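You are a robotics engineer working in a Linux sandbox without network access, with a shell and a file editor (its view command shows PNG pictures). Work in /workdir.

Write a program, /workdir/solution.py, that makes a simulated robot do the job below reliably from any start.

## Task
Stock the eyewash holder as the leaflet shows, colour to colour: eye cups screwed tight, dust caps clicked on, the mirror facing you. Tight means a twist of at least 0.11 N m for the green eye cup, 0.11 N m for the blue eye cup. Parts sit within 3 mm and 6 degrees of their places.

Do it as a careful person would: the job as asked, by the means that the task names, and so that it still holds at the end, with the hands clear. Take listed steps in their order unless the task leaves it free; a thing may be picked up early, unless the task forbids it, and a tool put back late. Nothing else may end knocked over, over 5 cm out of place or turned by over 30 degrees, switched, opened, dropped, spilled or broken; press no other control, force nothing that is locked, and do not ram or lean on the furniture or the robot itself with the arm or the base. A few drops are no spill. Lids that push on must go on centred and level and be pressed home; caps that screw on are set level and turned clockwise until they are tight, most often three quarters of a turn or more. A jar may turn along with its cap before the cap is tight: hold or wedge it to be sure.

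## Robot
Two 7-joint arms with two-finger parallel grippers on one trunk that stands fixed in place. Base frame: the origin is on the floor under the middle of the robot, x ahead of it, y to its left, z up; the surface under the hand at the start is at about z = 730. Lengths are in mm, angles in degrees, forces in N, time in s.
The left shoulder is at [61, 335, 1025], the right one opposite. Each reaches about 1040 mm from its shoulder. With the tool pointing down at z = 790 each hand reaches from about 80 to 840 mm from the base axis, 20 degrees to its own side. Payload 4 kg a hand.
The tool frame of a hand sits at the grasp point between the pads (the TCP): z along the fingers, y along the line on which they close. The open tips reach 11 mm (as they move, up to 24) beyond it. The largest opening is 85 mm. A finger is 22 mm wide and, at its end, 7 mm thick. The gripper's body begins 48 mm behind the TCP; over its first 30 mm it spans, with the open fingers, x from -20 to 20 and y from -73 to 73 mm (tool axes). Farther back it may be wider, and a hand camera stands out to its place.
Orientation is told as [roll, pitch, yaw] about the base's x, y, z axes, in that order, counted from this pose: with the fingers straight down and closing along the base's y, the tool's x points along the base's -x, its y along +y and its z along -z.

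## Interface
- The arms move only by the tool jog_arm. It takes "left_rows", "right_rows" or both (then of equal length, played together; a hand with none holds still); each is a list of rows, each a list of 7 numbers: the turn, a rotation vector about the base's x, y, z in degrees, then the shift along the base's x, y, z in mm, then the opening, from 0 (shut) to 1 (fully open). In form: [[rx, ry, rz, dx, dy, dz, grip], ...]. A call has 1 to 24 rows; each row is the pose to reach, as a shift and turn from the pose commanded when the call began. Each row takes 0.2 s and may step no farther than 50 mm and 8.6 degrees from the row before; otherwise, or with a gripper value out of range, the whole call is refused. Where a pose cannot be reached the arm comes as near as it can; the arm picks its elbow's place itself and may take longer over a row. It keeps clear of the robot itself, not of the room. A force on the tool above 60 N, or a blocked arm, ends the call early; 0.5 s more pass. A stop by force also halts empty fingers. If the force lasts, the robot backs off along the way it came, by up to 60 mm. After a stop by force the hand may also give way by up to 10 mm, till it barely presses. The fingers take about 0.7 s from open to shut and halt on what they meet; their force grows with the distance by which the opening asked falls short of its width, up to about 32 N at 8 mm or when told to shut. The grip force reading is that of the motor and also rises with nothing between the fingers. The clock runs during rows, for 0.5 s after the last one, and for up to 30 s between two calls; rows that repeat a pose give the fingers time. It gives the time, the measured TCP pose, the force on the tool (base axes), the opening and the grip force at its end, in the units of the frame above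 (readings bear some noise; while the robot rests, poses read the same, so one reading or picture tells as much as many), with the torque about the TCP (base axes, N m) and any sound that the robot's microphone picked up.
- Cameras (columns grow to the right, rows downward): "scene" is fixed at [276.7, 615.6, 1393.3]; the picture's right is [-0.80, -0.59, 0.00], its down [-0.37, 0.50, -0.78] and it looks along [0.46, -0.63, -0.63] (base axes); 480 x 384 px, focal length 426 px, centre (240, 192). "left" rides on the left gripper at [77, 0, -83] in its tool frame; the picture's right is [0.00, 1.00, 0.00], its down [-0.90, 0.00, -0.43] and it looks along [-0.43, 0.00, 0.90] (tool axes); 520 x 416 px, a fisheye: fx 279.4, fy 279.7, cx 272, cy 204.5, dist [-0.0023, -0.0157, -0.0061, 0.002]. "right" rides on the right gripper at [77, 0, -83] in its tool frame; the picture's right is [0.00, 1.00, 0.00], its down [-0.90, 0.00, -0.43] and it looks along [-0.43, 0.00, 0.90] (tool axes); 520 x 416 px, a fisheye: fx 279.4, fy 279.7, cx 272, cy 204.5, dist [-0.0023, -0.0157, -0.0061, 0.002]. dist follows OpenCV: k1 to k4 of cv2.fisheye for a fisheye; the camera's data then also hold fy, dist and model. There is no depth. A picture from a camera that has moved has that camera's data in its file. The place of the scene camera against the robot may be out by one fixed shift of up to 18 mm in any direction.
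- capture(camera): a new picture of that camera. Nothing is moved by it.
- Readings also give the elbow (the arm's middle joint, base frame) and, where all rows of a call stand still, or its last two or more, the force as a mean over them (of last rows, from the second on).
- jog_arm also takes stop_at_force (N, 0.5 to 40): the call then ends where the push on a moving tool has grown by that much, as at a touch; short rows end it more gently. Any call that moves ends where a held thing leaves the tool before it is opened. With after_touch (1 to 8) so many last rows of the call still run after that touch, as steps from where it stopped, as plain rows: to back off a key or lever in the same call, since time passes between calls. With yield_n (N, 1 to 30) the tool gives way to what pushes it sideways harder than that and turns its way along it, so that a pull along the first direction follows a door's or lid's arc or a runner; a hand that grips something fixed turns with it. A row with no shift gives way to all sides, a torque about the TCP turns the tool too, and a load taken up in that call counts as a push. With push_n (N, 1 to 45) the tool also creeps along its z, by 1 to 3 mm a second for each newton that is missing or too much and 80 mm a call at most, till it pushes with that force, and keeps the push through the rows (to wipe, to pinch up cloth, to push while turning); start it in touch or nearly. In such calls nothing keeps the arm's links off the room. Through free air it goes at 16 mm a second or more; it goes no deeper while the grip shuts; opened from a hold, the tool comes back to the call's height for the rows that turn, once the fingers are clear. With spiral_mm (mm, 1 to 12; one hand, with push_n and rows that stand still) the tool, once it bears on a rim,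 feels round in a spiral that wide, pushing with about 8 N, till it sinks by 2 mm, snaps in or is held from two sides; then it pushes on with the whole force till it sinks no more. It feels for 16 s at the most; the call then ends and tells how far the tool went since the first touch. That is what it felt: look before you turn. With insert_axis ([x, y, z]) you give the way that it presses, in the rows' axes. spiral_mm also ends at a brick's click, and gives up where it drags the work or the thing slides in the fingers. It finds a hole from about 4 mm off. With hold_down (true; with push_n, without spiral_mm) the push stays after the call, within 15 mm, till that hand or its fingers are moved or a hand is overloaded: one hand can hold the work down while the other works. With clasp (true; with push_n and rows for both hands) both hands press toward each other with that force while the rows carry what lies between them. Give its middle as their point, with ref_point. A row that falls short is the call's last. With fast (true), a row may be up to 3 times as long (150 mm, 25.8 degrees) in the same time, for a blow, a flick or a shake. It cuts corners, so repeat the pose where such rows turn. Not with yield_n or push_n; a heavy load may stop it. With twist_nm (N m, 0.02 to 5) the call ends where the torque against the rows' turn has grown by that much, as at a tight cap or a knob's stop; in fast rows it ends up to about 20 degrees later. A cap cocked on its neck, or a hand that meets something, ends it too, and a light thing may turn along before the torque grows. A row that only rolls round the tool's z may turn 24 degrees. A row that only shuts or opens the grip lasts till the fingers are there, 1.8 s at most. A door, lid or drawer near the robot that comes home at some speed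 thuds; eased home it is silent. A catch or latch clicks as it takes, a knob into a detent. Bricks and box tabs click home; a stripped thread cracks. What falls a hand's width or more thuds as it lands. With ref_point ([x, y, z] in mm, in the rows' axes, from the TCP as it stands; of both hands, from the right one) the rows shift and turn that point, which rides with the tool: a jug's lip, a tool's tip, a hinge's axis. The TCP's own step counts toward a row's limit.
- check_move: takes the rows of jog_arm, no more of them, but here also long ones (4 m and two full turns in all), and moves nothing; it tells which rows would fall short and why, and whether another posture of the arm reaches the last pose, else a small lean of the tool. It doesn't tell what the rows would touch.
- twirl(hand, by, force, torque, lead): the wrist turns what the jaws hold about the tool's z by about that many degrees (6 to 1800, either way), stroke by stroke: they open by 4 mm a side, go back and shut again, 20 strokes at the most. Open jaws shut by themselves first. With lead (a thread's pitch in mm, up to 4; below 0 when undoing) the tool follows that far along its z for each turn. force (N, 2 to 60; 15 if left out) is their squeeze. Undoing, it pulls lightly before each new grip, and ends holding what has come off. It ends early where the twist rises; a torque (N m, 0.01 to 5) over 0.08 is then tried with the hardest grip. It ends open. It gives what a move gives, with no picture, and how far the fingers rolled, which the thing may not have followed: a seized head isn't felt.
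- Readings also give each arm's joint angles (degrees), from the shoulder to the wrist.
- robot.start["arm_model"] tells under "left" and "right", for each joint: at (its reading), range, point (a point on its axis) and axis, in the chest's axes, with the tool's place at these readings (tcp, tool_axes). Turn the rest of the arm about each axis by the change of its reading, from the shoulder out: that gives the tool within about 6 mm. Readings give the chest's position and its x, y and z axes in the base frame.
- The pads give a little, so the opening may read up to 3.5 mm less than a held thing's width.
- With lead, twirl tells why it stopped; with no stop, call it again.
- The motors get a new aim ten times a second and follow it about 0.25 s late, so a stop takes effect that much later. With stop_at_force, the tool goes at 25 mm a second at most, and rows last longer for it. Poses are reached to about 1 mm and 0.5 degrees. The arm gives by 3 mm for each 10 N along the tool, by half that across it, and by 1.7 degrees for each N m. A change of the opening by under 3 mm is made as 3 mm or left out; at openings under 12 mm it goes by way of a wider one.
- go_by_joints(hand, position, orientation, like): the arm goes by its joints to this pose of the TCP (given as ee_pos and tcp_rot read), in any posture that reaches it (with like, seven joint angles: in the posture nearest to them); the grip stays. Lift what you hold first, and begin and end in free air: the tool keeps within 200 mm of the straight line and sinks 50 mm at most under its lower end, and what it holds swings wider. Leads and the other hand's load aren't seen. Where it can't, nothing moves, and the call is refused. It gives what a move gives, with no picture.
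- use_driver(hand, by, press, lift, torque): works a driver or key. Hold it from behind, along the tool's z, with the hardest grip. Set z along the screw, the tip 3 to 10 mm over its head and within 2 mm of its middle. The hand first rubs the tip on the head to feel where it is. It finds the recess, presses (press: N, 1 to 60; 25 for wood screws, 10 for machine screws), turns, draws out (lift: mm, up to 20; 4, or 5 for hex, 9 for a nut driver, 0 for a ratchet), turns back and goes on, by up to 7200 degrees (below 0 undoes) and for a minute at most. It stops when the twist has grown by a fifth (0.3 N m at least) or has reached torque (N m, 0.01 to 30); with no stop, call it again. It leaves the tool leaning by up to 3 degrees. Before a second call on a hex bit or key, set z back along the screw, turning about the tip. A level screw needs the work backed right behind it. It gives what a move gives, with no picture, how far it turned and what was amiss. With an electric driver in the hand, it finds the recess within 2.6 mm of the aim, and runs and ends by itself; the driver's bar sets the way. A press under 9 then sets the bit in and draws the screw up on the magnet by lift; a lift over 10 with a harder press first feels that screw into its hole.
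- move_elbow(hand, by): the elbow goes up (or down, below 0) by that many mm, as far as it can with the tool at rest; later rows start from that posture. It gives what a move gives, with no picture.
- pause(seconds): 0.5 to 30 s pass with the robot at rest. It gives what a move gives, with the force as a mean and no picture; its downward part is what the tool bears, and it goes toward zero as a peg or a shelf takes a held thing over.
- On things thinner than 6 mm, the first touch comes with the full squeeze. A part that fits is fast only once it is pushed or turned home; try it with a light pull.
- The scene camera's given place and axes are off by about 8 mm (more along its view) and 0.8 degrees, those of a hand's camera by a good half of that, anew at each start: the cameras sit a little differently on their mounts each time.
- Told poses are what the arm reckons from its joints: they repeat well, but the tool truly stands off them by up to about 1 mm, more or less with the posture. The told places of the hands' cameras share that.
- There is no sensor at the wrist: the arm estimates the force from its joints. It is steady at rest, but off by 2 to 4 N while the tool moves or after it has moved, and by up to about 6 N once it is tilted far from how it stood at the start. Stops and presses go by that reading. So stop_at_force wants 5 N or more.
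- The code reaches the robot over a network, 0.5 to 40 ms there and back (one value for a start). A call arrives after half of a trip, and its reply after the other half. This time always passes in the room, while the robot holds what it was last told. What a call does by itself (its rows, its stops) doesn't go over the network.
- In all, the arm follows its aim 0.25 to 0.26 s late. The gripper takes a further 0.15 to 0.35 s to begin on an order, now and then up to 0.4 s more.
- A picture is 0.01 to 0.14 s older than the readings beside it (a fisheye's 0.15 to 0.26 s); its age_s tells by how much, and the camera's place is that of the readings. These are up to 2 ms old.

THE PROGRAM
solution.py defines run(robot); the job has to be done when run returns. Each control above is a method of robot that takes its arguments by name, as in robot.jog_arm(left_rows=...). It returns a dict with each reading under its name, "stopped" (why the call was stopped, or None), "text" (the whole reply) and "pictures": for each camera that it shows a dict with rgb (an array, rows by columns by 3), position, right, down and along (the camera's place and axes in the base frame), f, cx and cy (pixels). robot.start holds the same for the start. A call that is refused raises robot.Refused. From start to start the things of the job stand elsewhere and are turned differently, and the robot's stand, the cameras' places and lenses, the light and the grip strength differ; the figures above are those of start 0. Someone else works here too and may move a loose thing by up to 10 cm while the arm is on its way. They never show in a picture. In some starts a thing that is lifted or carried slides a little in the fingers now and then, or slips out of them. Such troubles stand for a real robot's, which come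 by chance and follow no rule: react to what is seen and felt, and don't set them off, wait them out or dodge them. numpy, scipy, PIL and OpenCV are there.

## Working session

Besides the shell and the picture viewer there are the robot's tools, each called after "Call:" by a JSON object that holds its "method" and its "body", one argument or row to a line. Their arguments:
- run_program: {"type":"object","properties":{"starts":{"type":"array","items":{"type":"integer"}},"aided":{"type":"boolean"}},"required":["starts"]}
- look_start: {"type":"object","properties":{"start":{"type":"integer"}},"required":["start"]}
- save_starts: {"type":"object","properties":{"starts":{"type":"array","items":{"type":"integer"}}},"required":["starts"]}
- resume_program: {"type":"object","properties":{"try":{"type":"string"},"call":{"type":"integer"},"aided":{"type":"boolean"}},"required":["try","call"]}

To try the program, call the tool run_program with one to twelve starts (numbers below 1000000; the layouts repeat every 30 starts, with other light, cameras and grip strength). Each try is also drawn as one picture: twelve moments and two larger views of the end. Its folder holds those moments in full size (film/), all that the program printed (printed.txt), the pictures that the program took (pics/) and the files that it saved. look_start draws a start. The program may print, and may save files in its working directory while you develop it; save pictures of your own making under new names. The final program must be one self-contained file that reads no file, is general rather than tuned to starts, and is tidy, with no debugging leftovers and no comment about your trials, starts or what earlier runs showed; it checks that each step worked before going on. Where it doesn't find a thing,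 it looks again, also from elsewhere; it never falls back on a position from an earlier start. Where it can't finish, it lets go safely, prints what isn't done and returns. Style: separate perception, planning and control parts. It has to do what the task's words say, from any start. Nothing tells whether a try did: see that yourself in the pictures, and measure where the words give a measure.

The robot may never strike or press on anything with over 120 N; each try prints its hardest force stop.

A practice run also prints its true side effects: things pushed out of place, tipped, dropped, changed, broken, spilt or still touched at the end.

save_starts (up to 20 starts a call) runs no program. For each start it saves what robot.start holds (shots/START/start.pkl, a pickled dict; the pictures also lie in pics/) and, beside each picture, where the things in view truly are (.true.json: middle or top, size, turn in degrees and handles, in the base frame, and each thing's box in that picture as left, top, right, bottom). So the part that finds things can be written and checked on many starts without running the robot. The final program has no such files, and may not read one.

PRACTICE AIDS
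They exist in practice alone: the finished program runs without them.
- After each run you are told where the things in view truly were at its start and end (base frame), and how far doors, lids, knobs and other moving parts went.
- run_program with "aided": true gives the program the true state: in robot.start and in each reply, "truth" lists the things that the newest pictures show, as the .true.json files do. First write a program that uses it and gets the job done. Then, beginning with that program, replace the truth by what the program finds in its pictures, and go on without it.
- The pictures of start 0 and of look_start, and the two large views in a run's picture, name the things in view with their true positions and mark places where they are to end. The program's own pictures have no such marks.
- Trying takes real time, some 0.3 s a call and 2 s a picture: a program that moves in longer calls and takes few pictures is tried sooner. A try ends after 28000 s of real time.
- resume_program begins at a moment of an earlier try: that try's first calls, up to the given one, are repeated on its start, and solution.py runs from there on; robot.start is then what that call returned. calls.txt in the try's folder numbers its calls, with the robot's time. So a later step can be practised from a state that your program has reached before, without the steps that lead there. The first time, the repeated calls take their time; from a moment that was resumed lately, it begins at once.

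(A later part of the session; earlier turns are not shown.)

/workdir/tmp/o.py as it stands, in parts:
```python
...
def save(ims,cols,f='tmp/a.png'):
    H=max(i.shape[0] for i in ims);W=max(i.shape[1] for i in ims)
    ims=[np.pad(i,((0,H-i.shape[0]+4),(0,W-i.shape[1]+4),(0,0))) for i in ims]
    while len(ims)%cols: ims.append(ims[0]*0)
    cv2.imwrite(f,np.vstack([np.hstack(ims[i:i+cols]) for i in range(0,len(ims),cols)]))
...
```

Call:
{"method": "run_program", "body": {
  "starts": [301,304,307,310,313,316,319,322,325,328,333,336],
  "aided": false
}}

```text
start 301: the program ran to its end; ended at 927 s after 626 calls; force stops 0; side effects: none; picture: runs/030_start301/film.png
truly, at the start (base frame, mm): eyewash holder middle [594.0, 20.0, 786.0], turned 41.0 degrees; green eyewash bottle middle [654.0, 308.0, 799.0], turned -88.0 degrees; pink pod middle [498.0, 365.0, 775.0], turned -88.0 degrees; pink pod middle [496.0, 415.0, 775.0], turned -88.0 degrees; pink pod middle [548.0, 367.0, 775.0], turned -88.0 degrees; pink pod middle [546.0, 417.0, 775.0], turned -88.0 degrees; eye pad pack middle [604.0, 397.0, 765.0], turned -88.0 degrees; blue eyewash bottle middle [786.0, -222.0, 795.0], turned 108.0 degrees; yellow pod middle [441.0, -279.0, 775.0], turned -100.0 degrees; yellow pod middle [432.0, -328.0, 775.0], turned -100.0 degrees; yellow pod middle [490.0, -288.0, 775.0], turned -100.0 degrees; yellow pod middle [481.0, -337.0, 775.0], turned -100.0 degrees; eye pad pack middle [542.0, -325.0, 765.0], turned -100.0 degrees; mirror middle [661.0, 404.0, 793.0], turned -88.0 degrees; green eye cup middle [582.0, 298.0, 755.0], turned -88.0 degrees; green dust cap middle [508.0, 299.0, 743.0], turned -88.0 degrees
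truly, at the end (base frame, mm): eyewash holder middle [582.0, 21.0, 786.0], turned -90.0 degrees; green eyewash bottle middle [598.0, 134.0, 803.0], turned -102.0 degrees; pink pod middle [536.0, 75.0, 779.0], turned -91.0 degrees; pink pod middle [536.0, 4.0, 779.0], turned -90.0 degrees; pink pod middle [535.0, -32.0, 779.0], turned -90.0 degrees; pink pod middle [536.0, 40.0, 779.0], turned -89.0 degrees; eye pad pack middle [536.0, 134.0, 769.0], turned -91.0 degrees; blue eyewash bottle middle [597.0, -91.0, 803.0], turned 107.0 degrees; yellow pod middle [576.0, -33.0, 779.0], turned -89.0 degrees; yellow pod middle [576.0, 3.0, 779.0], turned -92.0 degrees; yellow pod middle [576.0, 75.0, 779.0], turned -90.0 degrees; yellow pod middle [576.0, 39.0, 779.0], turned -87.0 degrees; eye pad pack middle [535.0, -91.0, 769.0], turned -90.0 degrees; mirror middle [626.0, 21.0, 797.0], turned -90.0 degrees; green eye cup middle [598.0, 134.0, 875.0], turned -86.0 degrees; green dust cap middle [598.0, 134.0, 896.0], turned -45.0 degrees
The green bottle is in place.
The blue bottle is in place.
The green eye cup is in place.
The blue eye cup is in place.
The green dust cap is in place.
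The blue dust cap is in place.
The mirror is in place.
The yellow pod 1 is in place.
The yellow pod 2 is in place.
The yellow pod 3 is in place.
The yellow pod 4 is in place.
The pink pod 1 is in place.
The pink pod 2 is in place.
The pink pod 3 is in place.
The pink pod 4 is in place.
The eye pad pack 1 is in place.
The eye pad pack 2 is in place.
The holder is stocked.

start 304: the program ran to its end; ended at 879 s after 582 calls; force stops 0; side effects: none; picture: runs/030_start304/film.png
truly, at the start (base frame, mm): eyewash holder middle [672.0, -47.0, 786.0], turned -15.0 degrees; green eyewash bottle middle [831.0, 181.0, 795.0], turned 132.0 degrees; pink pod middle [595.0, 283.0, 775.0], turned -82.0 degrees; pink pod middle [588.0, 332.0, 775.0], turned -82.0 degrees; pink pod middle [644.0, 290.0, 775.0], turned -82.0 degrees; pink pod middle [637.0, 339.0, 775.0], turned -82.0 degrees; eye pad pack middle [698.0, 325.0, 765.0], turned -82.0 degrees; blue eyewash bottle middle [729.0, -253.0, 799.0], turned 113.0 degrees; yellow pod middle [547.0, -309.0, 775.0], turned -98.0 degrees; yellow pod middle [540.0, -359.0, 775.0], turned -98.0 degrees; yellow pod middle [597.0, -316.0, 775.0], turned -98.0 degrees; yellow pod middle [589.0, -366.0, 775.0], turned -98.0 degrees; eye pad pack middle [650.0, -353.0, 765.0], turned -98.0 degrees; mirror middle [756.0, 338.0, 793.0], turned -82.0 degrees; green eye cup middle [685.0, 225.0, 755.0], turned -82.0 degrees; green dust cap middle [612.0, 219.0, 743.0], turned -82.0 degrees
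truly, at the end (base frame, mm): eyewash holder middle [582.0, -17.0, 786.0], turned -90.0 degrees; green eyewash bottle middle [598.0, 95.0, 803.0], turned 147.0 degrees; pink pod middle [536.0, 37.0, 779.0], turned -90.0 degrees; pink pod middle [536.0, 1.0, 779.0], turned -90.0 degrees; pink pod middle [536.0, -71.0, 779.0], turned -92.0 degrees; pink pod middle [536.0, -34.0, 779.0], turned -90.0 degrees; eye pad pack middle [536.0, 96.0, 769.0], turned -90.0 degrees; blue eyewash bottle middle [598.0, -129.0, 803.0], turned 122.0 degrees; yellow pod middle [576.0, -70.0, 779.0], turned -90.0 degrees; yellow pod middle [576.0, -35.0, 779.0], turned -90.0 degrees; yellow pod middle [576.0, 1.0, 779.0], turned -90.0 degrees; yellow pod middle [576.0, 37.0, 779.0], turned -91.0 degrees; eye pad pack middle [536.0, -129.0, 769.0], turned -90.0 degrees; mirror middle [626.0, -17.0, 797.0], turned -90.0 degrees; green eye cup middle [598.0, 95.0, 875.0], turned -73.0 degrees; green dust cap middle [598.0, 95.0, 896.0], turned -47.0 degrees
The green bottle is in place.
The blue bottle is in place.
The green eye cup is in place.
The blue eye cup is in place.
The green dust cap is in place.
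The blue dust cap is in place.
The mirror is in place.
The yellow pod 1 is in place.
The yellow pod 2 is in place.
The yellow pod 3 is in place.
The yellow pod 4 is in place.
The pink pod 1 is in place.
The pink pod 2 is in place.
The pink pod 3 is in place.
The pink pod 4 is in place.
The eye pad pack 1 is in place.
The eye pad pack 2 is in place.
The holder is stocked.

start 307: the program ran to its end; ended at 982 s after 681 calls; force stops 0; side effects: none; picture: runs/030_start307/film.png
truly, at the start (base frame, mm): eyewash holder middle [592.0, 25.0, 786.0], turned -179.0 degrees; green eyewash bottle middle [715.0, 176.0, 795.0], turned 56.0 degrees; pink pod middle [441.0, 264.0, 775.0], turned -99.0 degrees; pink pod middle [449.0, 313.0, 775.0], turned -99.0 degrees; pink pod middle [490.0, 255.0, 775.0], turned -99.0 degrees; pink pod middle [499.0, 305.0, 775.0], turned -99.0 degrees; eye pad pack middle [552.0, 274.0, 765.0], turned -99.0 degrees; blue eyewash bottle middle [797.0, -260.0, 795.0], turned -175.0 degrees; yellow pod middle [469.0, -371.0, 775.0], turned -95.0 degrees; yellow pod middle [465.0, -421.0, 775.0], turned -95.0 degrees; yellow pod middle [519.0, -375.0, 775.0], turned -95.0 degrees; yellow pod middle [515.0, -425.0, 775.0], turned -95.0 degrees; eye pad pack middle [575.0, -408.0, 765.0], turned -95.0 degrees; mirror middle [609.0, 269.0, 793.0], turned -99.0 degrees; green eye cup middle [510.0, 181.0, 755.0], turned -99.0 degrees; green dust cap middle [438.0, 197.0, 743.0], turned -99.0 degrees
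truly, at the end (base frame, mm): eyewash holder middle [582.0, -62.0, 786.0], turned -90.0 degrees; green eyewash bottle middle [599.0, 50.0, 803.0], turned 57.0 degrees; pink pod middle [537.0, -116.0, 779.0], turned -91.0 degrees; pink pod middle [536.0, -79.0, 779.0], turned -89.0 degrees; pink pod middle [536.0, -8.0, 779.0], turned -90.0 degrees; pink pod middle [536.0, -44.0, 779.0], turned -90.0 degrees; eye pad pack middle [536.0, 50.0, 769.0], turned -90.0 degrees; blue eyewash bottle middle [598.0, -174.0, 803.0], turned 155.0 degrees; yellow pod middle [576.0, -115.0, 779.0], turned -90.0 degrees; yellow pod middle [577.0, -8.0, 779.0], turned -89.0 degrees; yellow pod middle [577.0, -44.0, 779.0], turned -90.0 degrees; yellow pod middle [576.0, -80.0, 779.0], turned -90.0 degrees; eye pad pack middle [536.0, -174.0, 769.0], turned -90.0 degrees; mirror middle [626.0, -62.0, 797.0], turned -90.0 degrees; green eye cup middle [599.0, 50.0, 875.0], turned -90.0 degrees; green dust cap middle [599.0, 50.0, 896.0], turned -45.0 degrees
The green bottle is in place.
The blue bottle is in place.
The green eye cup is in place.
The blue eye cup is in place.
The green dust cap is in place.
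The blue dust cap is in place.
mirror: it does not go in.
The mirror is in place.
The yellow pod 1 is in place.
The yellow pod 2 is in place.
The yellow pod 3 is in place.
The yellow pod 4 is in place.
The pink pod 1 is in place.
The pink pod 2 is in place.
The pink pod 3 is in place.
The pink pod 4 is in place.
The eye pad pack 1 is in place.
The eye pad pack 2 is in place.
The holder is stocked.

start 310: the program ran to its end; ended at 895 s after 605 calls; force stops 0; side effects: none; picture: runs/030_start310/film.png
truly, at the start (base frame, mm): eyewash holder middle [657.0, 120.0, 786.0], turned 33.0 degrees; green eyewash bottle middle [848.0, 409.0, 795.0], turned -132.0 degrees; pink pod middle [509.0, 399.0, 775.0], turned -84.0 degrees; pink pod middle [504.0, 449.0, 775.0], turned -84.0 degrees; pink pod middle [559.0, 404.0, 775.0], turned -84.0 degrees; pink pod middle [554.0, 454.0, 775.0], turned -84.0 degrees; eye pad pack middle [614.0, 437.0, 765.0], turned -84.0 degrees; blue eyewash bottle middle [691.0, -242.0, 799.0], turned -98.0 degrees; yellow pod middle [525.0, -233.0, 775.0], turned -111.0 degrees; yellow pod middle [507.0, -280.0, 775.0], turned -111.0 degrees; yellow pod middle [572.0, -251.0, 775.0], turned -111.0 degrees; yellow pod middle [554.0, -298.0, 775.0], turned -111.0 degrees; eye pad pack middle [616.0, -298.0, 765.0], turned -111.0 degrees; mirror middle [670.0, 448.0, 793.0], turned -84.0 degrees; green eye cup middle [598.0, 337.0, 755.0], turned -84.0 degrees; green dust cap middle [524.0, 334.0, 743.0], turned -84.0 degrees
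truly, at the end (base frame, mm): eyewash holder middle [582.0, 68.0, 786.0], turned -90.0 degrees; green eyewash bottle middle [598.0, 180.0, 803.0], turned -120.0 degrees; pink pod middle [536.0, 121.0, 779.0], turned -87.0 degrees; pink pod middle [535.0, 86.0, 779.0], turned -91.0 degrees; pink pod middle [536.0, 13.0, 779.0], turned -90.0 degrees; pink pod middle [536.0, 49.0, 779.0], turned -90.0 degrees; eye pad pack middle [535.0, 180.0, 769.0], turned -90.0 degrees; blue eyewash bottle middle [597.0, -44.0, 803.0], turned -92.0 degrees; yellow pod middle [575.0, 14.0, 779.0], turned -90.0 degrees; yellow pod middle [575.0, 122.0, 779.0], turned -91.0 degrees; yellow pod middle [576.0, 86.0, 779.0], turned -90.0 degrees; yellow pod middle [575.0, 50.0, 779.0], turned -90.0 degrees; eye pad pack middle [535.0, -44.0, 769.0], turned -90.0 degrees; mirror middle [626.0, 67.0, 797.0], turned -90.0 degrees; green eye cup middle [598.0, 180.0, 875.0], turned -75.0 degrees; green dust cap middle [598.0, 180.0, 896.0], turned -31.0 degrees
The green bottle is in place.
The blue bottle is in place.
The green eye cup is in place.
The blue eye cup is in place.
The green dust cap is in place.
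The blue dust cap is in place.
The mirror is in place.
The yellow pod 1 is in place.
The yellow pod 2 is in place.
The yellow pod 3 is in place.
The yellow pod 4 is in place.
The pink pod 1 is in place.
The pink pod 2 is in place.
The pink pod 3 is in place.
The pink pod 4 is in place.
The eye pad pack 1 is in place.
The eye pad pack 2 is in place.
The holder is stocked.

start 313: the program ran to its end; ended at 908 s after 615 calls; force stops 0; side effects: none; picture: runs/030_start313/film.png
truly, at the start (base frame, mm): eyewash holder middle [633.0, -43.0, 786.0], turned -10.0 degrees; green eyewash bottle middle [752.0, 154.0, 795.0], turned 82.0 degrees; pink pod middle [496.0, 224.0, 775.0], turned -95.0 degrees; pink pod middle [500.0, 274.0, 775.0], turned -95.0 degrees; pink pod middle [546.0, 220.0, 775.0], turned -95.0 degrees; pink pod middle [550.0, 270.0, 775.0], turned -95.0 degrees; eye pad pack middle [606.0, 243.0, 765.0], turned -95.0 degrees; blue eyewash bottle middle [768.0, -252.0, 795.0], turned 162.0 degrees; yellow pod middle [497.0, -440.0, 775.0], turned -76.0 degrees; yellow pod middle [509.0, -489.0, 775.0], turned -76.0 degrees; yellow pod middle [545.0, -428.0, 775.0], turned -76.0 degrees; yellow pod middle [557.0, -476.0, 775.0], turned -76.0 degrees; eye pad pack middle [608.0, -441.0, 765.0], turned -76.0 degrees; mirror middle [663.0, 243.0, 793.0], turned -95.0 degrees; green eye cup middle [572.0, 147.0, 755.0], turned -95.0 degrees; green dust cap middle [499.0, 157.0, 743.0], turned -95.0 degrees
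truly, at the end (base frame, mm): eyewash holder middle [582.0, -81.0, 786.0], turned -90.0 degrees; green eyewash bottle middle [598.0, 30.0, 803.0], turned 64.0 degrees; pink pod middle [535.0, -27.0, 779.0], turned -89.0 degrees; pink pod middle [535.0, -64.0, 779.0], turned -90.0 degrees; pink pod middle [536.0, -136.0, 779.0], turned -90.0 degrees; pink pod middle [535.0, -99.0, 779.0], turned -90.0 degrees; eye pad pack middle [536.0, 31.0, 769.0], turned -90.0 degrees; blue eyewash bottle middle [598.0, -193.0, 803.0], turned 119.0 degrees; yellow pod middle [575.0, -135.0, 779.0], turned -90.0 degrees; yellow pod middle [575.0, -27.0, 779.0], turned -90.0 degrees; yellow pod middle [575.0, -63.0, 779.0], turned -90.0 degrees; yellow pod middle [575.0, -100.0, 779.0], turned -90.0 degrees; eye pad pack middle [536.0, -194.0, 769.0], turned -90.0 degrees; mirror middle [625.0, -81.0, 797.0], turned -90.0 degrees; green eye cup middle [598.0, 30.0, 875.0], turned -91.0 degrees; green dust cap middle [598.0, 30.0, 896.0], turned -48.0 degrees
The green bottle is in place.
The blue bottle is in place.
The green eye cup is in place.
The blue eye cup is in place.
The green dust cap is in place.
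The blue dust cap is in place.
The mirror is in place.
The yellow pod 1 is in place.
The yellow pod 2 is in place.
The yellow pod 3 is in place.
The yellow pod 4 is in place.
The pink pod 1 is in place.
The pink pod 2 is in place.
The pink pod 3 is in place.
The pink pod 4 is in place.
The eye pad pack 1 is in place.
The eye pad pack 2 is in place.
The holder is stocked.

start 316: the program ran to its end; ended at 931 s after 610 calls; force stops 0; side effects: none; picture: runs/030_start316/film.png
truly, at the start (base frame, mm): eyewash holder middle [650.0, -22.0, 786.0], turned -50.0 degrees; green eyewash bottle middle [833.0, 236.0, 795.0], turned 109.0 degrees; pink pod middle [603.0, 315.0, 775.0], turned -90.0 degrees; pink pod middle [602.0, 365.0, 775.0], turned -90.0 degrees; pink pod middle [653.0, 315.0, 775.0], turned -90.0 degrees; pink pod middle [652.0, 365.0, 775.0], turned -90.0 degrees; eye pad pack middle [710.0, 343.0, 765.0], turned -90.0 degrees; blue eyewash bottle middle [884.0, -324.0, 795.0], turned -65.0 degrees; yellow pod middle [564.0, -320.0, 775.0], turned -90.0 degrees; yellow pod middle [564.0, -370.0, 775.0], turned -90.0 degrees; yellow pod middle [614.0, -320.0, 775.0], turned -90.0 degrees; yellow pod middle [614.0, -370.0, 775.0], turned -90.0 degrees; eye pad pack middle [672.0, -349.0, 765.0], turned -90.0 degrees; mirror middle [770.0, 349.0, 793.0], turned -90.0 degrees; green eye cup middle [685.0, 245.0, 755.0], turned -90.0 degrees; green dust cap middle [611.0, 249.0, 743.0], turned -90.0 degrees
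truly, at the end (base frame, mm): eyewash holder middle [583.0, -2.0, 786.0], turned -90.0 degrees; green eyewash bottle middle [600.0, 110.0, 803.0], turned 127.0 degrees; pink pod middle [537.0, 52.0, 779.0], turned -90.0 degrees; pink pod middle [536.0, -19.0, 779.0], turned -90.0 degrees; pink pod middle [536.0, -55.0, 779.0], turned -90.0 degrees; pink pod middle [536.0, 16.0, 779.0], turned -90.0 degrees; eye pad pack middle [537.0, 110.0, 769.0], turned -90.0 degrees; blue eyewash bottle middle [598.0, -113.0, 803.0], turned -81.0 degrees; yellow pod middle [576.0, -56.0, 779.0], turned -90.0 degrees; yellow pod middle [576.0, -20.0, 779.0], turned -91.0 degrees; yellow pod middle [576.0, 16.0, 779.0], turned -90.0 degrees; yellow pod middle [577.0, 52.0, 779.0], turned -91.0 degrees; eye pad pack middle [535.0, -114.0, 769.0], turned -90.0 degrees; mirror middle [626.0, -2.0, 797.0], turned -90.0 degrees; green eye cup middle [600.0, 110.0, 875.0], turned -111.0 degrees; green dust cap middle [600.0, 110.0, 896.0], turned -150.0 degrees
turning the holder: the holder is not where it was.
The green bottle is in place.
The blue bottle is in place.
The green eye cup is in place.
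The blue eye cup is in place.
The green dust cap is in place.
The blue dust cap is in place.
The mirror is in place.
The yellow pod 1 is in place.
The yellow pod 2 is in place.
The yellow pod 3 is in place.
The yellow pod 4 is in place.
The pink pod 1 is in place.
The pink pod 2 is in place.
The pink pod 3 is in place.
The pink pod 4 is in place.
The eye pad pack 1 is in place.
The eye pad pack 2 is in place.
The holder is stocked.

start 319: the program ran to its end; ended at 874 s after 575 calls; force stops 0; side effects: none; picture: runs/030_start319/film.png
truly, at the start (base frame, mm): eyewash holder middle [590.0, -9.0, 786.0], turned -91.0 degrees; green eyewash bottle middle [845.0, 168.0, 795.0], turned 154.0 degrees; pink pod middle [570.0, 300.0, 775.0], turned -87.0 degrees; pink pod middle [567.0, 350.0, 775.0], turned -87.0 degrees; pink pod middle [620.0, 303.0, 775.0], turned -87.0 degrees; pink pod middle [617.0, 352.0, 775.0], turned -87.0 degrees; eye pad pack middle [676.0, 334.0, 765.0], turned -87.0 degrees; blue eyewash bottle middle [753.0, -325.0, 799.0], turned -1.0 degrees; yellow pod middle [585.0, -311.0, 775.0], turned -92.0 degrees; yellow pod middle [583.0, -361.0, 775.0], turned -92.0 degrees; yellow pod middle [635.0, -313.0, 775.0], turned -92.0 degrees; yellow pod middle [633.0, -363.0, 775.0], turned -92.0 degrees; eye pad pack middle [692.0, -342.0, 765.0], turned -92.0 degrees; mirror middle [732.0, 342.0, 793.0], turned -87.0 degrees; green eye cup middle [655.0, 234.0, 755.0], turned -87.0 degrees; green dust cap middle [581.0, 234.0, 743.0], turned -87.0 degrees
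truly, at the end (base frame, mm): eyewash holder middle [590.0, -9.0, 786.0], turned -91.0 degrees; green eyewash bottle middle [607.0, 103.0, 803.0], turned 169.0 degrees; pink pod middle [544.0, 46.0, 779.0], turned -91.0 degrees; pink pod middle [544.0, -26.0, 779.0], turned -91.0 degrees; pink pod middle [543.0, -62.0, 779.0], turned -90.0 degrees; pink pod middle [544.0, 10.0, 779.0], turned -90.0 degrees; eye pad pack middle [545.0, 104.0, 769.0], turned -91.0 degrees; blue eyewash bottle middle [605.0, -120.0, 803.0], turned -45.0 degrees; yellow pod middle [583.0, -62.0, 779.0], turned -91.0 degrees; yellow pod middle [584.0, -26.0, 779.0], turned -90.0 degrees; yellow pod middle [584.0, 9.0, 779.0], turned -92.0 degrees; yellow pod middle [585.0, 45.0, 779.0], turned -90.0 degrees; eye pad pack middle [543.0, -120.0, 769.0], turned -90.0 degrees; mirror middle [634.0, -9.0, 797.0], turned -91.0 degrees; green eye cup middle [607.0, 103.0, 875.0], turned -74.0 degrees; green dust cap middle [607.0, 103.0, 896.0], turned -46.0 degrees
The green bottle is in place.
The blue bottle is in place.
The green eye cup is in place.
The blue eye cup is in place.
The green dust cap is in place.
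The blue dust cap is in place.
The mirror is in place.
The yellow pod 1 is in place.
The yellow pod 2 is in place.
The yellow pod 3 is in place.
The yellow pod 4 is in place.
The pink pod 1 is in place.
The pink pod 2 is in place.
The pink pod 3 is in place.
The pink pod 4 is in place.
The eye pad pack 1 is in place.
The eye pad pack 2 is in place.
The holder is stocked.

start 322: the program ran to its end; ended at 860 s after 565 calls; force stops 0; side effects: none; picture: runs/030_start322/film.png
truly, at the start (base frame, mm): eyewash holder middle [682.0, -46.0, 786.0], turned 32.0 degrees; green eyewash bottle middle [827.0, 276.0, 795.0], turned -36.0 degrees; pink pod middle [551.0, 267.0, 775.0], turned -92.0 degrees; pink pod middle [552.0, 317.0, 775.0], turned -92.0 degrees; pink pod middle [601.0, 265.0, 775.0], turned -92.0 degrees; pink pod middle [602.0, 315.0, 775.0], turned -92.0 degrees; eye pad pack middle [660.0, 292.0, 765.0], turned -92.0 degrees; blue eyewash bottle middle [737.0, -392.0, 799.0], turned -78.0 degrees; yellow pod middle [572.0, -364.0, 775.0], turned -91.0 degrees; yellow pod middle [571.0, -414.0, 775.0], turned -91.0 degrees; yellow pod middle [622.0, -364.0, 775.0], turned -91.0 degrees; yellow pod middle [621.0, -414.0, 775.0], turned -91.0 degrees; eye pad pack middle [679.0, -393.0, 765.0], turned -91.0 degrees; mirror middle [716.0, 295.0, 793.0], turned -92.0 degrees; green eye cup middle [631.0, 194.0, 755.0], turned -92.0 degrees; green dust cap middle [557.0, 200.0, 743.0], turned -92.0 degrees
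truly, at the end (base frame, mm): eyewash holder middle [583.0, -25.0, 786.0], turned -90.0 degrees; green eyewash bottle middle [599.0, 87.0, 803.0], turned -21.0 degrees; pink pod middle [536.0, 29.0, 779.0], turned -90.0 degrees; pink pod middle [537.0, -43.0, 779.0], turned -89.0 degrees; pink pod middle [537.0, -79.0, 779.0], turned -89.0 degrees; pink pod middle [536.0, -7.0, 779.0], turned -90.0 degrees; eye pad pack middle [535.0, 88.0, 769.0], turned -90.0 degrees; blue eyewash bottle middle [599.0, -137.0, 803.0], turned -106.0 degrees; yellow pod middle [577.0, -79.0, 779.0], turned -90.0 degrees; yellow pod middle [576.0, 29.0, 779.0], turned -89.0 degrees; yellow pod middle [577.0, -7.0, 779.0], turned -88.0 degrees; yellow pod middle [577.0, -43.0, 779.0], turned -91.0 degrees; eye pad pack middle [538.0, -137.0, 769.0], turned -89.0 degrees; mirror middle [627.0, -24.0, 797.0], turned -90.0 degrees; green eye cup middle [599.0, 87.0, 875.0], turned -74.0 degrees; green dust cap middle [599.0, 87.0, 896.0], turned -150.0 degrees
The green bottle is in place.
The blue bottle is in place.
The green eye cup is in place.
The blue eye cup is in place.
The green dust cap is in place.
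The blue dust cap is in place.
The mirror is in place.
The yellow pod 1 is in place.
The yellow pod 2 is in place.
The yellow pod 3 is in place.
The yellow pod 4 is in place.
The pink pod 1 is in place.
The pink pod 2 is in place.
The pink pod 3 is in place.
The pink pod 4 is in place.
The eye pad pack 1 is in place.
The eye pad pack 2 is in place.
The holder is stocked.

start 325: the program ran to its end; ended at 866 s after 601 calls; force stops 0; side effects: none; picture: runs/030_start325/film.png
truly, at the start (base frame, mm): eyewash holder middle [598.0, -58.0, 786.0], turned -152.0 degrees; green eyewash bottle middle [778.0, 270.0, 795.0], turned -16.0 degrees; pink pod middle [447.0, 243.0, 775.0], turned -95.0 degrees; pink pod middle [452.0, 292.0, 775.0], turned -95.0 degrees; pink pod middle [497.0, 238.0, 775.0], turned -95.0 degrees; pink pod middle [502.0, 288.0, 775.0], turned -95.0 degrees; eye pad pack middle [557.0, 260.0, 765.0], turned -95.0 degrees; blue eyewash bottle middle [634.0, -369.0, 799.0], turned -115.0 degrees; yellow pod middle [465.0, -336.0, 775.0], turned -97.0 degrees; yellow pod middle [459.0, -386.0, 775.0], turned -97.0 degrees; yellow pod middle [515.0, -342.0, 775.0], turned -97.0 degrees; yellow pod middle [509.0, -392.0, 775.0], turned -97.0 degrees; eye pad pack middle [569.0, -377.0, 765.0], turned -97.0 degrees; mirror middle [614.0, 260.0, 793.0], turned -95.0 degrees; green eye cup middle [522.0, 165.0, 755.0], turned -95.0 degrees; green dust cap middle [449.0, 176.0, 743.0], turned -95.0 degrees
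truly, at the end (base frame, mm): eyewash holder middle [582.0, -58.0, 786.0], turned -90.0 degrees; green eyewash bottle middle [598.0, 54.0, 803.0], turned 31.0 degrees; pink pod middle [536.0, -113.0, 779.0], turned -93.0 degrees; pink pod middle [536.0, -77.0, 779.0], turned -90.0 degrees; pink pod middle [535.0, -5.0, 779.0], turned -90.0 degrees; pink pod middle [535.0, -41.0, 779.0], turned -90.0 degrees; eye pad pack middle [535.0, 54.0, 769.0], turned -90.0 degrees; blue eyewash bottle middle [598.0, -170.0, 803.0], turned -92.0 degrees; yellow pod middle [576.0, -113.0, 779.0], turned -90.0 degrees; yellow pod middle [575.0, -76.0, 779.0], turned -89.0 degrees; yellow pod middle [575.0, -5.0, 779.0], turned -90.0 degrees; yellow pod middle [576.0, -41.0, 779.0], turned -88.0 degrees; eye pad pack middle [536.0, -171.0, 769.0], turned -89.0 degrees; mirror middle [626.0, -58.0, 797.0], turned -90.0 degrees; green eye cup middle [598.0, 54.0, 875.0], turned -89.0 degrees; green dust cap middle [598.0, 54.0, 896.0], turned -44.0 degrees
The green bottle is in place.
The blue bottle is in place.
The green eye cup is in place.
The blue eye cup is in place.
The green dust cap is in place.
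The blue dust cap is in place.
The mirror is in place.
The yellow pod 1 is in place.
The yellow pod 2 is in place.
The yellow pod 3 is in place.
The yellow pod 4 is in place.
The pink pod 1 is in place.
The pink pod 2 is in place.
The pink pod 3 is in place.
The pink pod 4 is in place.
The eye pad pack 1 is in place.
The eye pad pack 2 is in place.
The holder is stocked.

start 328: the program ran to its end; ended at 912 s after 602 calls; force stops 0; side effects: none; picture: runs/030_start328/film.png
truly, at the start (base frame, mm): eyewash holder middle [735.0, -130.0, 786.0], turned 144.0 degrees; green eyewash bottle middle [934.0, 180.0, 795.0], turned 101.0 degrees; pink pod middle [542.0, 174.0, 775.0], turned -97.0 degrees; pink pod middle [548.0, 224.0, 775.0], turned -97.0 degrees; pink pod middle [592.0, 168.0, 775.0], turned -97.0 degrees; pink pod middle [598.0, 218.0, 775.0], turned -97.0 degrees; eye pad pack middle [653.0, 189.0, 765.0], turned -97.0 degrees; blue eyewash bottle middle [859.0, -423.0, 795.0], turned -12.0 degrees; yellow pod middle [544.0, -456.0, 775.0], turned -89.0 degrees; yellow pod middle [545.0, -506.0, 775.0], turned -89.0 degrees; yellow pod middle [594.0, -454.0, 775.0], turned -89.0 degrees; yellow pod middle [595.0, -504.0, 775.0], turned -89.0 degrees; eye pad pack middle [653.0, -481.0, 765.0], turned -89.0 degrees; mirror middle [709.0, 187.0, 793.0], turned -97.0 degrees; green eye cup middle [615.0, 95.0, 755.0], turned -97.0 degrees; green dust cap middle [542.0, 108.0, 743.0], turned -97.0 degrees
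truly, at the end (base frame, mm): eyewash holder middle [582.0, -135.0, 786.0], turned -90.0 degrees; green eyewash bottle middle [598.0, -22.0, 803.0], turned 102.0 degrees; pink pod middle [536.0, -81.0, 779.0], turned -89.0 degrees; pink pod middle [536.0, -153.0, 779.0], turned -90.0 degrees; pink pod middle [536.0, -189.0, 779.0], turned -90.0 degrees; pink pod middle [536.0, -117.0, 779.0], turned -89.0 degrees; eye pad pack middle [536.0, -23.0, 769.0], turned -89.0 degrees; blue eyewash bottle middle [599.0, -247.0, 803.0], turned -41.0 degrees; yellow pod middle [576.0, -189.0, 779.0], turned -90.0 degrees; yellow pod middle [576.0, -81.0, 779.0], turned -90.0 degrees; yellow pod middle [576.0, -117.0, 779.0], turned -89.0 degrees; yellow pod middle [576.0, -153.0, 779.0], turned -89.0 degrees; eye pad pack middle [536.0, -247.0, 769.0], turned -90.0 degrees; mirror middle [626.0, -134.0, 797.0], turned -90.0 degrees; green eye cup middle [598.0, -22.0, 875.0], turned -89.0 degrees; green dust cap middle [598.0, -22.0, 896.0], turned -79.0 degrees
The green bottle is in place.
The blue bottle is in place.
The green eye cup is in place.
The blue eye cup is in place.
The green dust cap is in place.
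The blue dust cap is in place.
The mirror is in place.
The yellow pod 1 is in place.
The yellow pod 2 is in place.
The yellow pod 3 is in place.
The yellow pod 4 is in place.
The pink pod 1 is in place.
The pink pod 2 is in place.
The pink pod 3 is in place.
The pink pod 4 is in place.
The eye pad pack 1 is in place.
The eye pad pack 2 is in place.
The holder is stocked.

start 333: the program ran to its end; ended at 864 s after 590 calls; force stops 0; side effects: none; picture: runs/030_start333/film.png
truly, at the start (base frame, mm): eyewash holder middle [558.0, 47.0, 786.0], turned -1.0 degrees; green eyewash bottle middle [627.0, 203.0, 799.0], turned 70.0 degrees; pink pod middle [453.0, 265.0, 775.0], turned -89.0 degrees; pink pod middle [452.0, 315.0, 775.0], turned -89.0 degrees; pink pod middle [503.0, 265.0, 775.0], turned -89.0 degrees; pink pod middle [502.0, 315.0, 775.0], turned -89.0 degrees; eye pad pack middle [561.0, 294.0, 765.0], turned -89.0 degrees; blue eyewash bottle middle [710.0, -191.0, 795.0], turned 180.0 degrees; yellow pod middle [433.0, -327.0, 775.0], turned -91.0 degrees; yellow pod middle [432.0, -377.0, 775.0], turned -91.0 degrees; yellow pod middle [483.0, -328.0, 775.0], turned -91.0 degrees; yellow pod middle [482.0, -378.0, 775.0], turned -91.0 degrees; eye pad pack middle [540.0, -357.0, 765.0], turned -91.0 degrees; mirror middle [617.0, 300.0, 793.0], turned -89.0 degrees; green eye cup middle [536.0, 196.0, 755.0], turned -89.0 degrees; green dust cap middle [462.0, 199.0, 743.0], turned -89.0 degrees
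truly, at the end (base frame, mm): eyewash holder middle [581.0, -26.0, 786.0], turned -90.0 degrees; green eyewash bottle middle [597.0, 87.0, 803.0], turned 11.0 degrees; pink pod middle [535.0, -80.0, 779.0], turned -89.0 degrees; pink pod middle [535.0, -44.0, 779.0], turned -90.0 degrees; pink pod middle [535.0, 28.0, 779.0], turned -89.0 degrees; pink pod middle [535.0, -8.0, 779.0], turned -90.0 degrees; eye pad pack middle [534.0, 87.0, 769.0], turned -90.0 degrees; blue eyewash bottle middle [598.0, -138.0, 803.0], turned -179.0 degrees; yellow pod middle [575.0, -79.0, 779.0], turned -89.0 degrees; yellow pod middle [575.0, 28.0, 779.0], turned -90.0 degrees; yellow pod middle [575.0, -8.0, 779.0], turned -90.0 degrees; yellow pod middle [575.0, -43.0, 779.0], turned -90.0 degrees; eye pad pack middle [536.0, -138.0, 769.0], turned -90.0 degrees; mirror middle [625.0, -26.0, 797.0], turned -90.0 degrees; green eye cup middle [597.0, 87.0, 875.0], turned -87.0 degrees; green dust cap middle [597.0, 87.0, 896.0], turned -45.0 degrees
The green bottle is in place.
The blue bottle is in place.
The green eye cup is in place.
The blue eye cup is in place.
The green dust cap is in place.
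The blue dust cap is in place.
The mirror is in place.
The yellow pod 1 is in place.
The yellow pod 2 is in place.
The yellow pod 3 is in place.
The yellow pod 4 is in place.
The pink pod 1 is in place.
The pink pod 2 is in place.
The pink pod 3 is in place.
The pink pod 4 is in place.
The eye pad pack 1 is in place.
The eye pad pack 2 is in place.
The holder is stocked.

start 336: the program ran to its end; ended at 921 s after 606 calls; force stops 0; side effects: none; picture: runs/030_start336/film.png
truly, at the start (base frame, mm): eyewash holder middle [666.0, -90.0, 786.0], turned -166.0 degrees; green eyewash bottle middle [818.0, 70.0, 795.0], turned -152.0 degrees; pink pod middle [584.0, 297.0, 775.0], turned -101.0 degrees; pink pod middle [594.0, 346.0, 775.0], turned -101.0 degrees; pink pod middle [633.0, 287.0, 775.0], turned -101.0 degrees; pink pod middle [643.0, 336.0, 775.0], turned -101.0 degrees; eye pad pack middle [695.0, 303.0, 765.0], turned -101.0 degrees; blue eyewash bottle middle [794.0, -326.0, 795.0], turned 48.0 degrees; yellow pod middle [530.0, -347.0, 775.0], turned -93.0 degrees; yellow pod middle [527.0, -397.0, 775.0], turned -93.0 degrees; yellow pod middle [580.0, -350.0, 775.0], turned -93.0 degrees; yellow pod middle [577.0, -400.0, 775.0], turned -93.0 degrees; eye pad pack middle [636.0, -381.0, 765.0], turned -93.0 degrees; mirror middle [751.0, 297.0, 793.0], turned -101.0 degrees; green eye cup middle [650.0, 212.0, 755.0], turned -101.0 degrees; green dust cap middle [579.0, 231.0, 743.0], turned -101.0 degrees
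truly, at the end (base frame, mm): eyewash holder middle [582.0, -18.0, 786.0], turned -90.0 degrees; green eyewash bottle middle [598.0, 94.0, 803.0], turned -139.0 degrees; pink pod middle [536.0, -72.0, 779.0], turned -90.0 degrees; pink pod middle [536.0, -36.0, 779.0], turned -91.0 degrees; pink pod middle [536.0, 36.0, 779.0], turned -89.0 degrees; pink pod middle [536.0, 0.0, 779.0], turned -90.0 degrees; eye pad pack middle [537.0, 94.0, 769.0], turned -90.0 degrees; blue eyewash bottle middle [597.0, -131.0, 803.0], turned 16.0 degrees; yellow pod middle [576.0, -72.0, 779.0], turned -90.0 degrees; yellow pod middle [576.0, 36.0, 779.0], turned -88.0 degrees; yellow pod middle [576.0, 0.0, 779.0], turned -90.0 degrees; yellow pod middle [576.0, -36.0, 779.0], turned -90.0 degrees; eye pad pack middle [535.0, -130.0, 769.0], turned -90.0 degrees; mirror middle [626.0, -18.0, 797.0], turned -90.0 degrees; green eye cup middle [598.0, 94.0, 875.0], turned -91.0 degrees; green dust cap middle [598.0, 94.0, 896.0], turned -155.0 degrees
The green bottle is in place.
The blue bottle is in place.
The green eye cup is in place.
The blue eye cup is in place.
The green dust cap is in place.
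The blue dust cap is in place.
The mirror is in place.
The yellow pod 1 is in place.
The yellow pod 2 is in place.
The yellow pod 3 is in place.
The yellow pod 4 is in place.
The pink pod 1 is in place.
The pink pod 2 is in place.
The pink pod 3 is in place.
The pink pod 4 is in place.
The eye pad pack 1 is in place.
The eye pad pack 2 is in place.
The holder is stocked.
```

View /workdir/runs/030_start307/film.png

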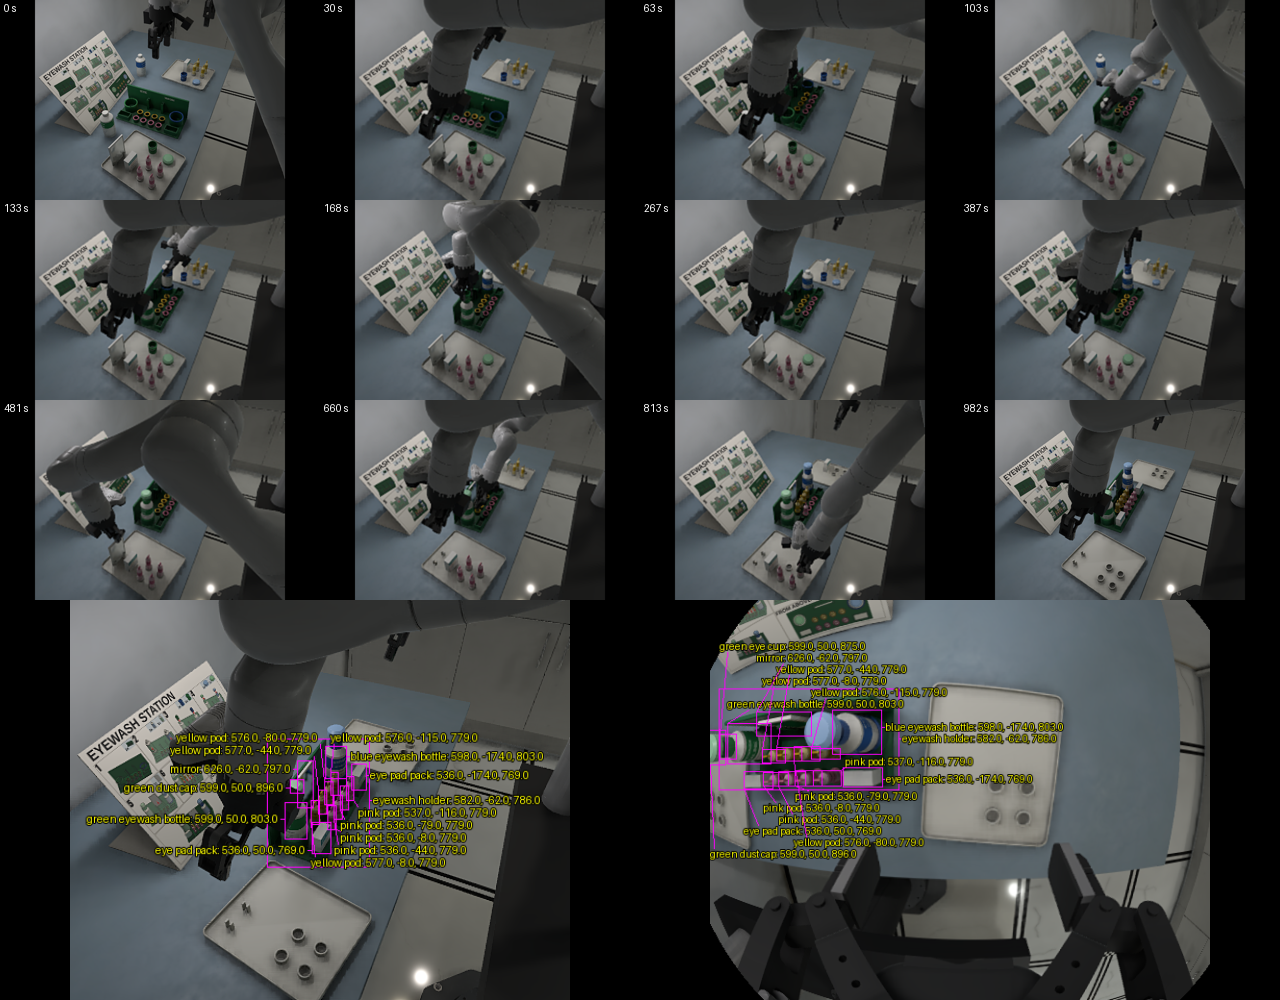

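```bash
cd /workdir && ls runs/030_start307 runs/030_start307/film; ls runs/030_start307/pics | tail -5; head -c 1500 runs/030_start307/calls.txt; for s in runs/030_*; do echo $s $(grep -c -i "snap\|click" $s/calls.txt); done
```

```text
runs/030_start307:
calls.txt
film
film.png
pics
printed.txt
solution.py

runs/030_start307/film:
00_0s.png
01_30s.png
02_63s.png
03_103s.png
04_133s.png
05_168s.png
06_267s.png
07_387s.png
08_481s.png
09_660s.png
10_813s.png
11_982s.png
718_right.png
723_left.json
723_left.png
727_right.json
727_right.png
1 8.7 s go_by_joints
2 17.6 s go_by_joints
3 19.9 s jog_arm
4 20.9 s pause
5 20.9 s capture
6 23.6 s jog_arm
7 24.6 s pause
8 24.6 s capture
9 27.1 s jog_arm
10 28.1 s pause
11 28.1 s capture
12 30.3 s jog_arm
13 31.3 s pause
14 31.3 s capture
15 33.4 s jog_arm
16 34.4 s pause
17 34.4 s capture
18 36.2 s jog_arm
19 37.2 s pause
20 37.2 s capture
21 48.4 s jog_arm
22 49.4 s pause
23 49.4 s capture
24 50.4 s jog_arm
25 52.5 s jog_arm
26 53.8 s jog_arm
27 58.5 s jog_arm
28 62.6 s jog_arm
29 63.9 s jog_arm
30 66.0 s jog_arm
31 66.9 s jog_arm
32 70.3 s jog_arm
33 71.2 s jog_arm
34 72.2 s pause
35 72.2 s capture
36 75.1 s jog_arm
37 76.0 s jog_arm
38 78.8 s jog_arm
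39 79.8 s pause
40 79.9 s capture
41 80.8 s jog_arm
42 84.3 s jog_arm
43 85.3 s pause
44 85.3 s capture
45 86.3 s jog_arm
46 87.9 s jog_arm
47 88.8 s jog_arm
48 90.6 s jog_arm
49 91.7 s jog_arm
50 94.5 s jog_arm
51 95.6 s pause
52 95.6 s capture
53 97.8 s jog_arm
54 98.8 s pause
55 98.8 s capture
56 99.8 s jog_arm
57 100.7 s jog_arm
58 103.4 s jog_arm
59 104.5 s jog_arm
60 106.6 s jog_arm
61 107.6 s pause
62 107.6 s capture
63 110.3 s jog_arm
64 111.2 s jog_arm
65 113.5 s jog_arm
66 114.5 s pause
67 114.5 s capture
68 115.4 s jog_arm
69 118.9 s jog_arm
70 119.9 s pause
71 119.9 s capture
72 120.9 s jog_arm
73 121.8 s jog_arm
74 122.7 s jog_arm
75 123.6 s jog_arm
76 125.4 s jog_arm
77 126.5 s jog_arm
78 129.6 s jog_arm
79 130.7 s pause
80 130.7 s capture
81 132.7 s jog_arm
82 133.7 s pause
83 133.7 s capture
84 134.7 s joruns/030_start301 0
runs/030_start304 0
runs/030_start307 0
runs/030_start310 0
runs/030_start313 0
runs/030_start316 0
runs/030_start319 0
runs/030_start322 0
runs/030_start325 0
runs/030_start328 0
runs/030_start333 0
runs/030_start336 0
```

```bash
cd /workdir && cat > tmp/ends.py <<'E'
import sys,glob,numpy as np,cv2
from PIL import Image
ims=[]
for d in sorted(glob.glob(f'/workdir/runs/{sys.argv[1]}_*')):
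    p=sorted(glob.glob(d+'/pics/*.png'),key=lambda p:int(p.split('/')[-1].split('_')[0]))[-1]
    im=np.array(Image.open(p).convert('RGB')).astype(float)[10:310,60:480]
    im=np.clip(im*min(2.2,200/np.percentile(im,97)),0,255).astype('uint8').copy()
    cv2.putText(im,d.split('start')[-1],(5,20),0,.6,(255,0,0),2);ims.append(im)
while len(ims)%3: ims.append(ims[0]*0)
Image.fromarray(np.vstack([np.hstack(ims[i:i+3]) for i in range(0,len(ims),3)])).save('/workdir/tmp/a.png')
E
python tmp/ends.py 030; awk '$2>430 && $2<600' runs/030_start307/calls.txt | grep capture | tr '\n' ';'; ls runs/030_start307/pics/*.png | wc -l
```

```text
213 433.3 s capture;217 437.7 s capture;226 448.7 s capture;229 450.8 s capture;250 471.9 s capture;255 479.3 s capture;259 483.1 s capture;268 494.8 s capture;271 497.8 s capture;281 508.1 s capture;291 518.5 s capture;300 528.0 s capture;310 538.4 s capture;327 564.6 s capture;330 567.6 s capture;333 571.0 s capture;336 574.2 s capture;339 577.1 s capture;342 580.0 s capture;345 585.9 s capture;350 590.5 s capture;122
```

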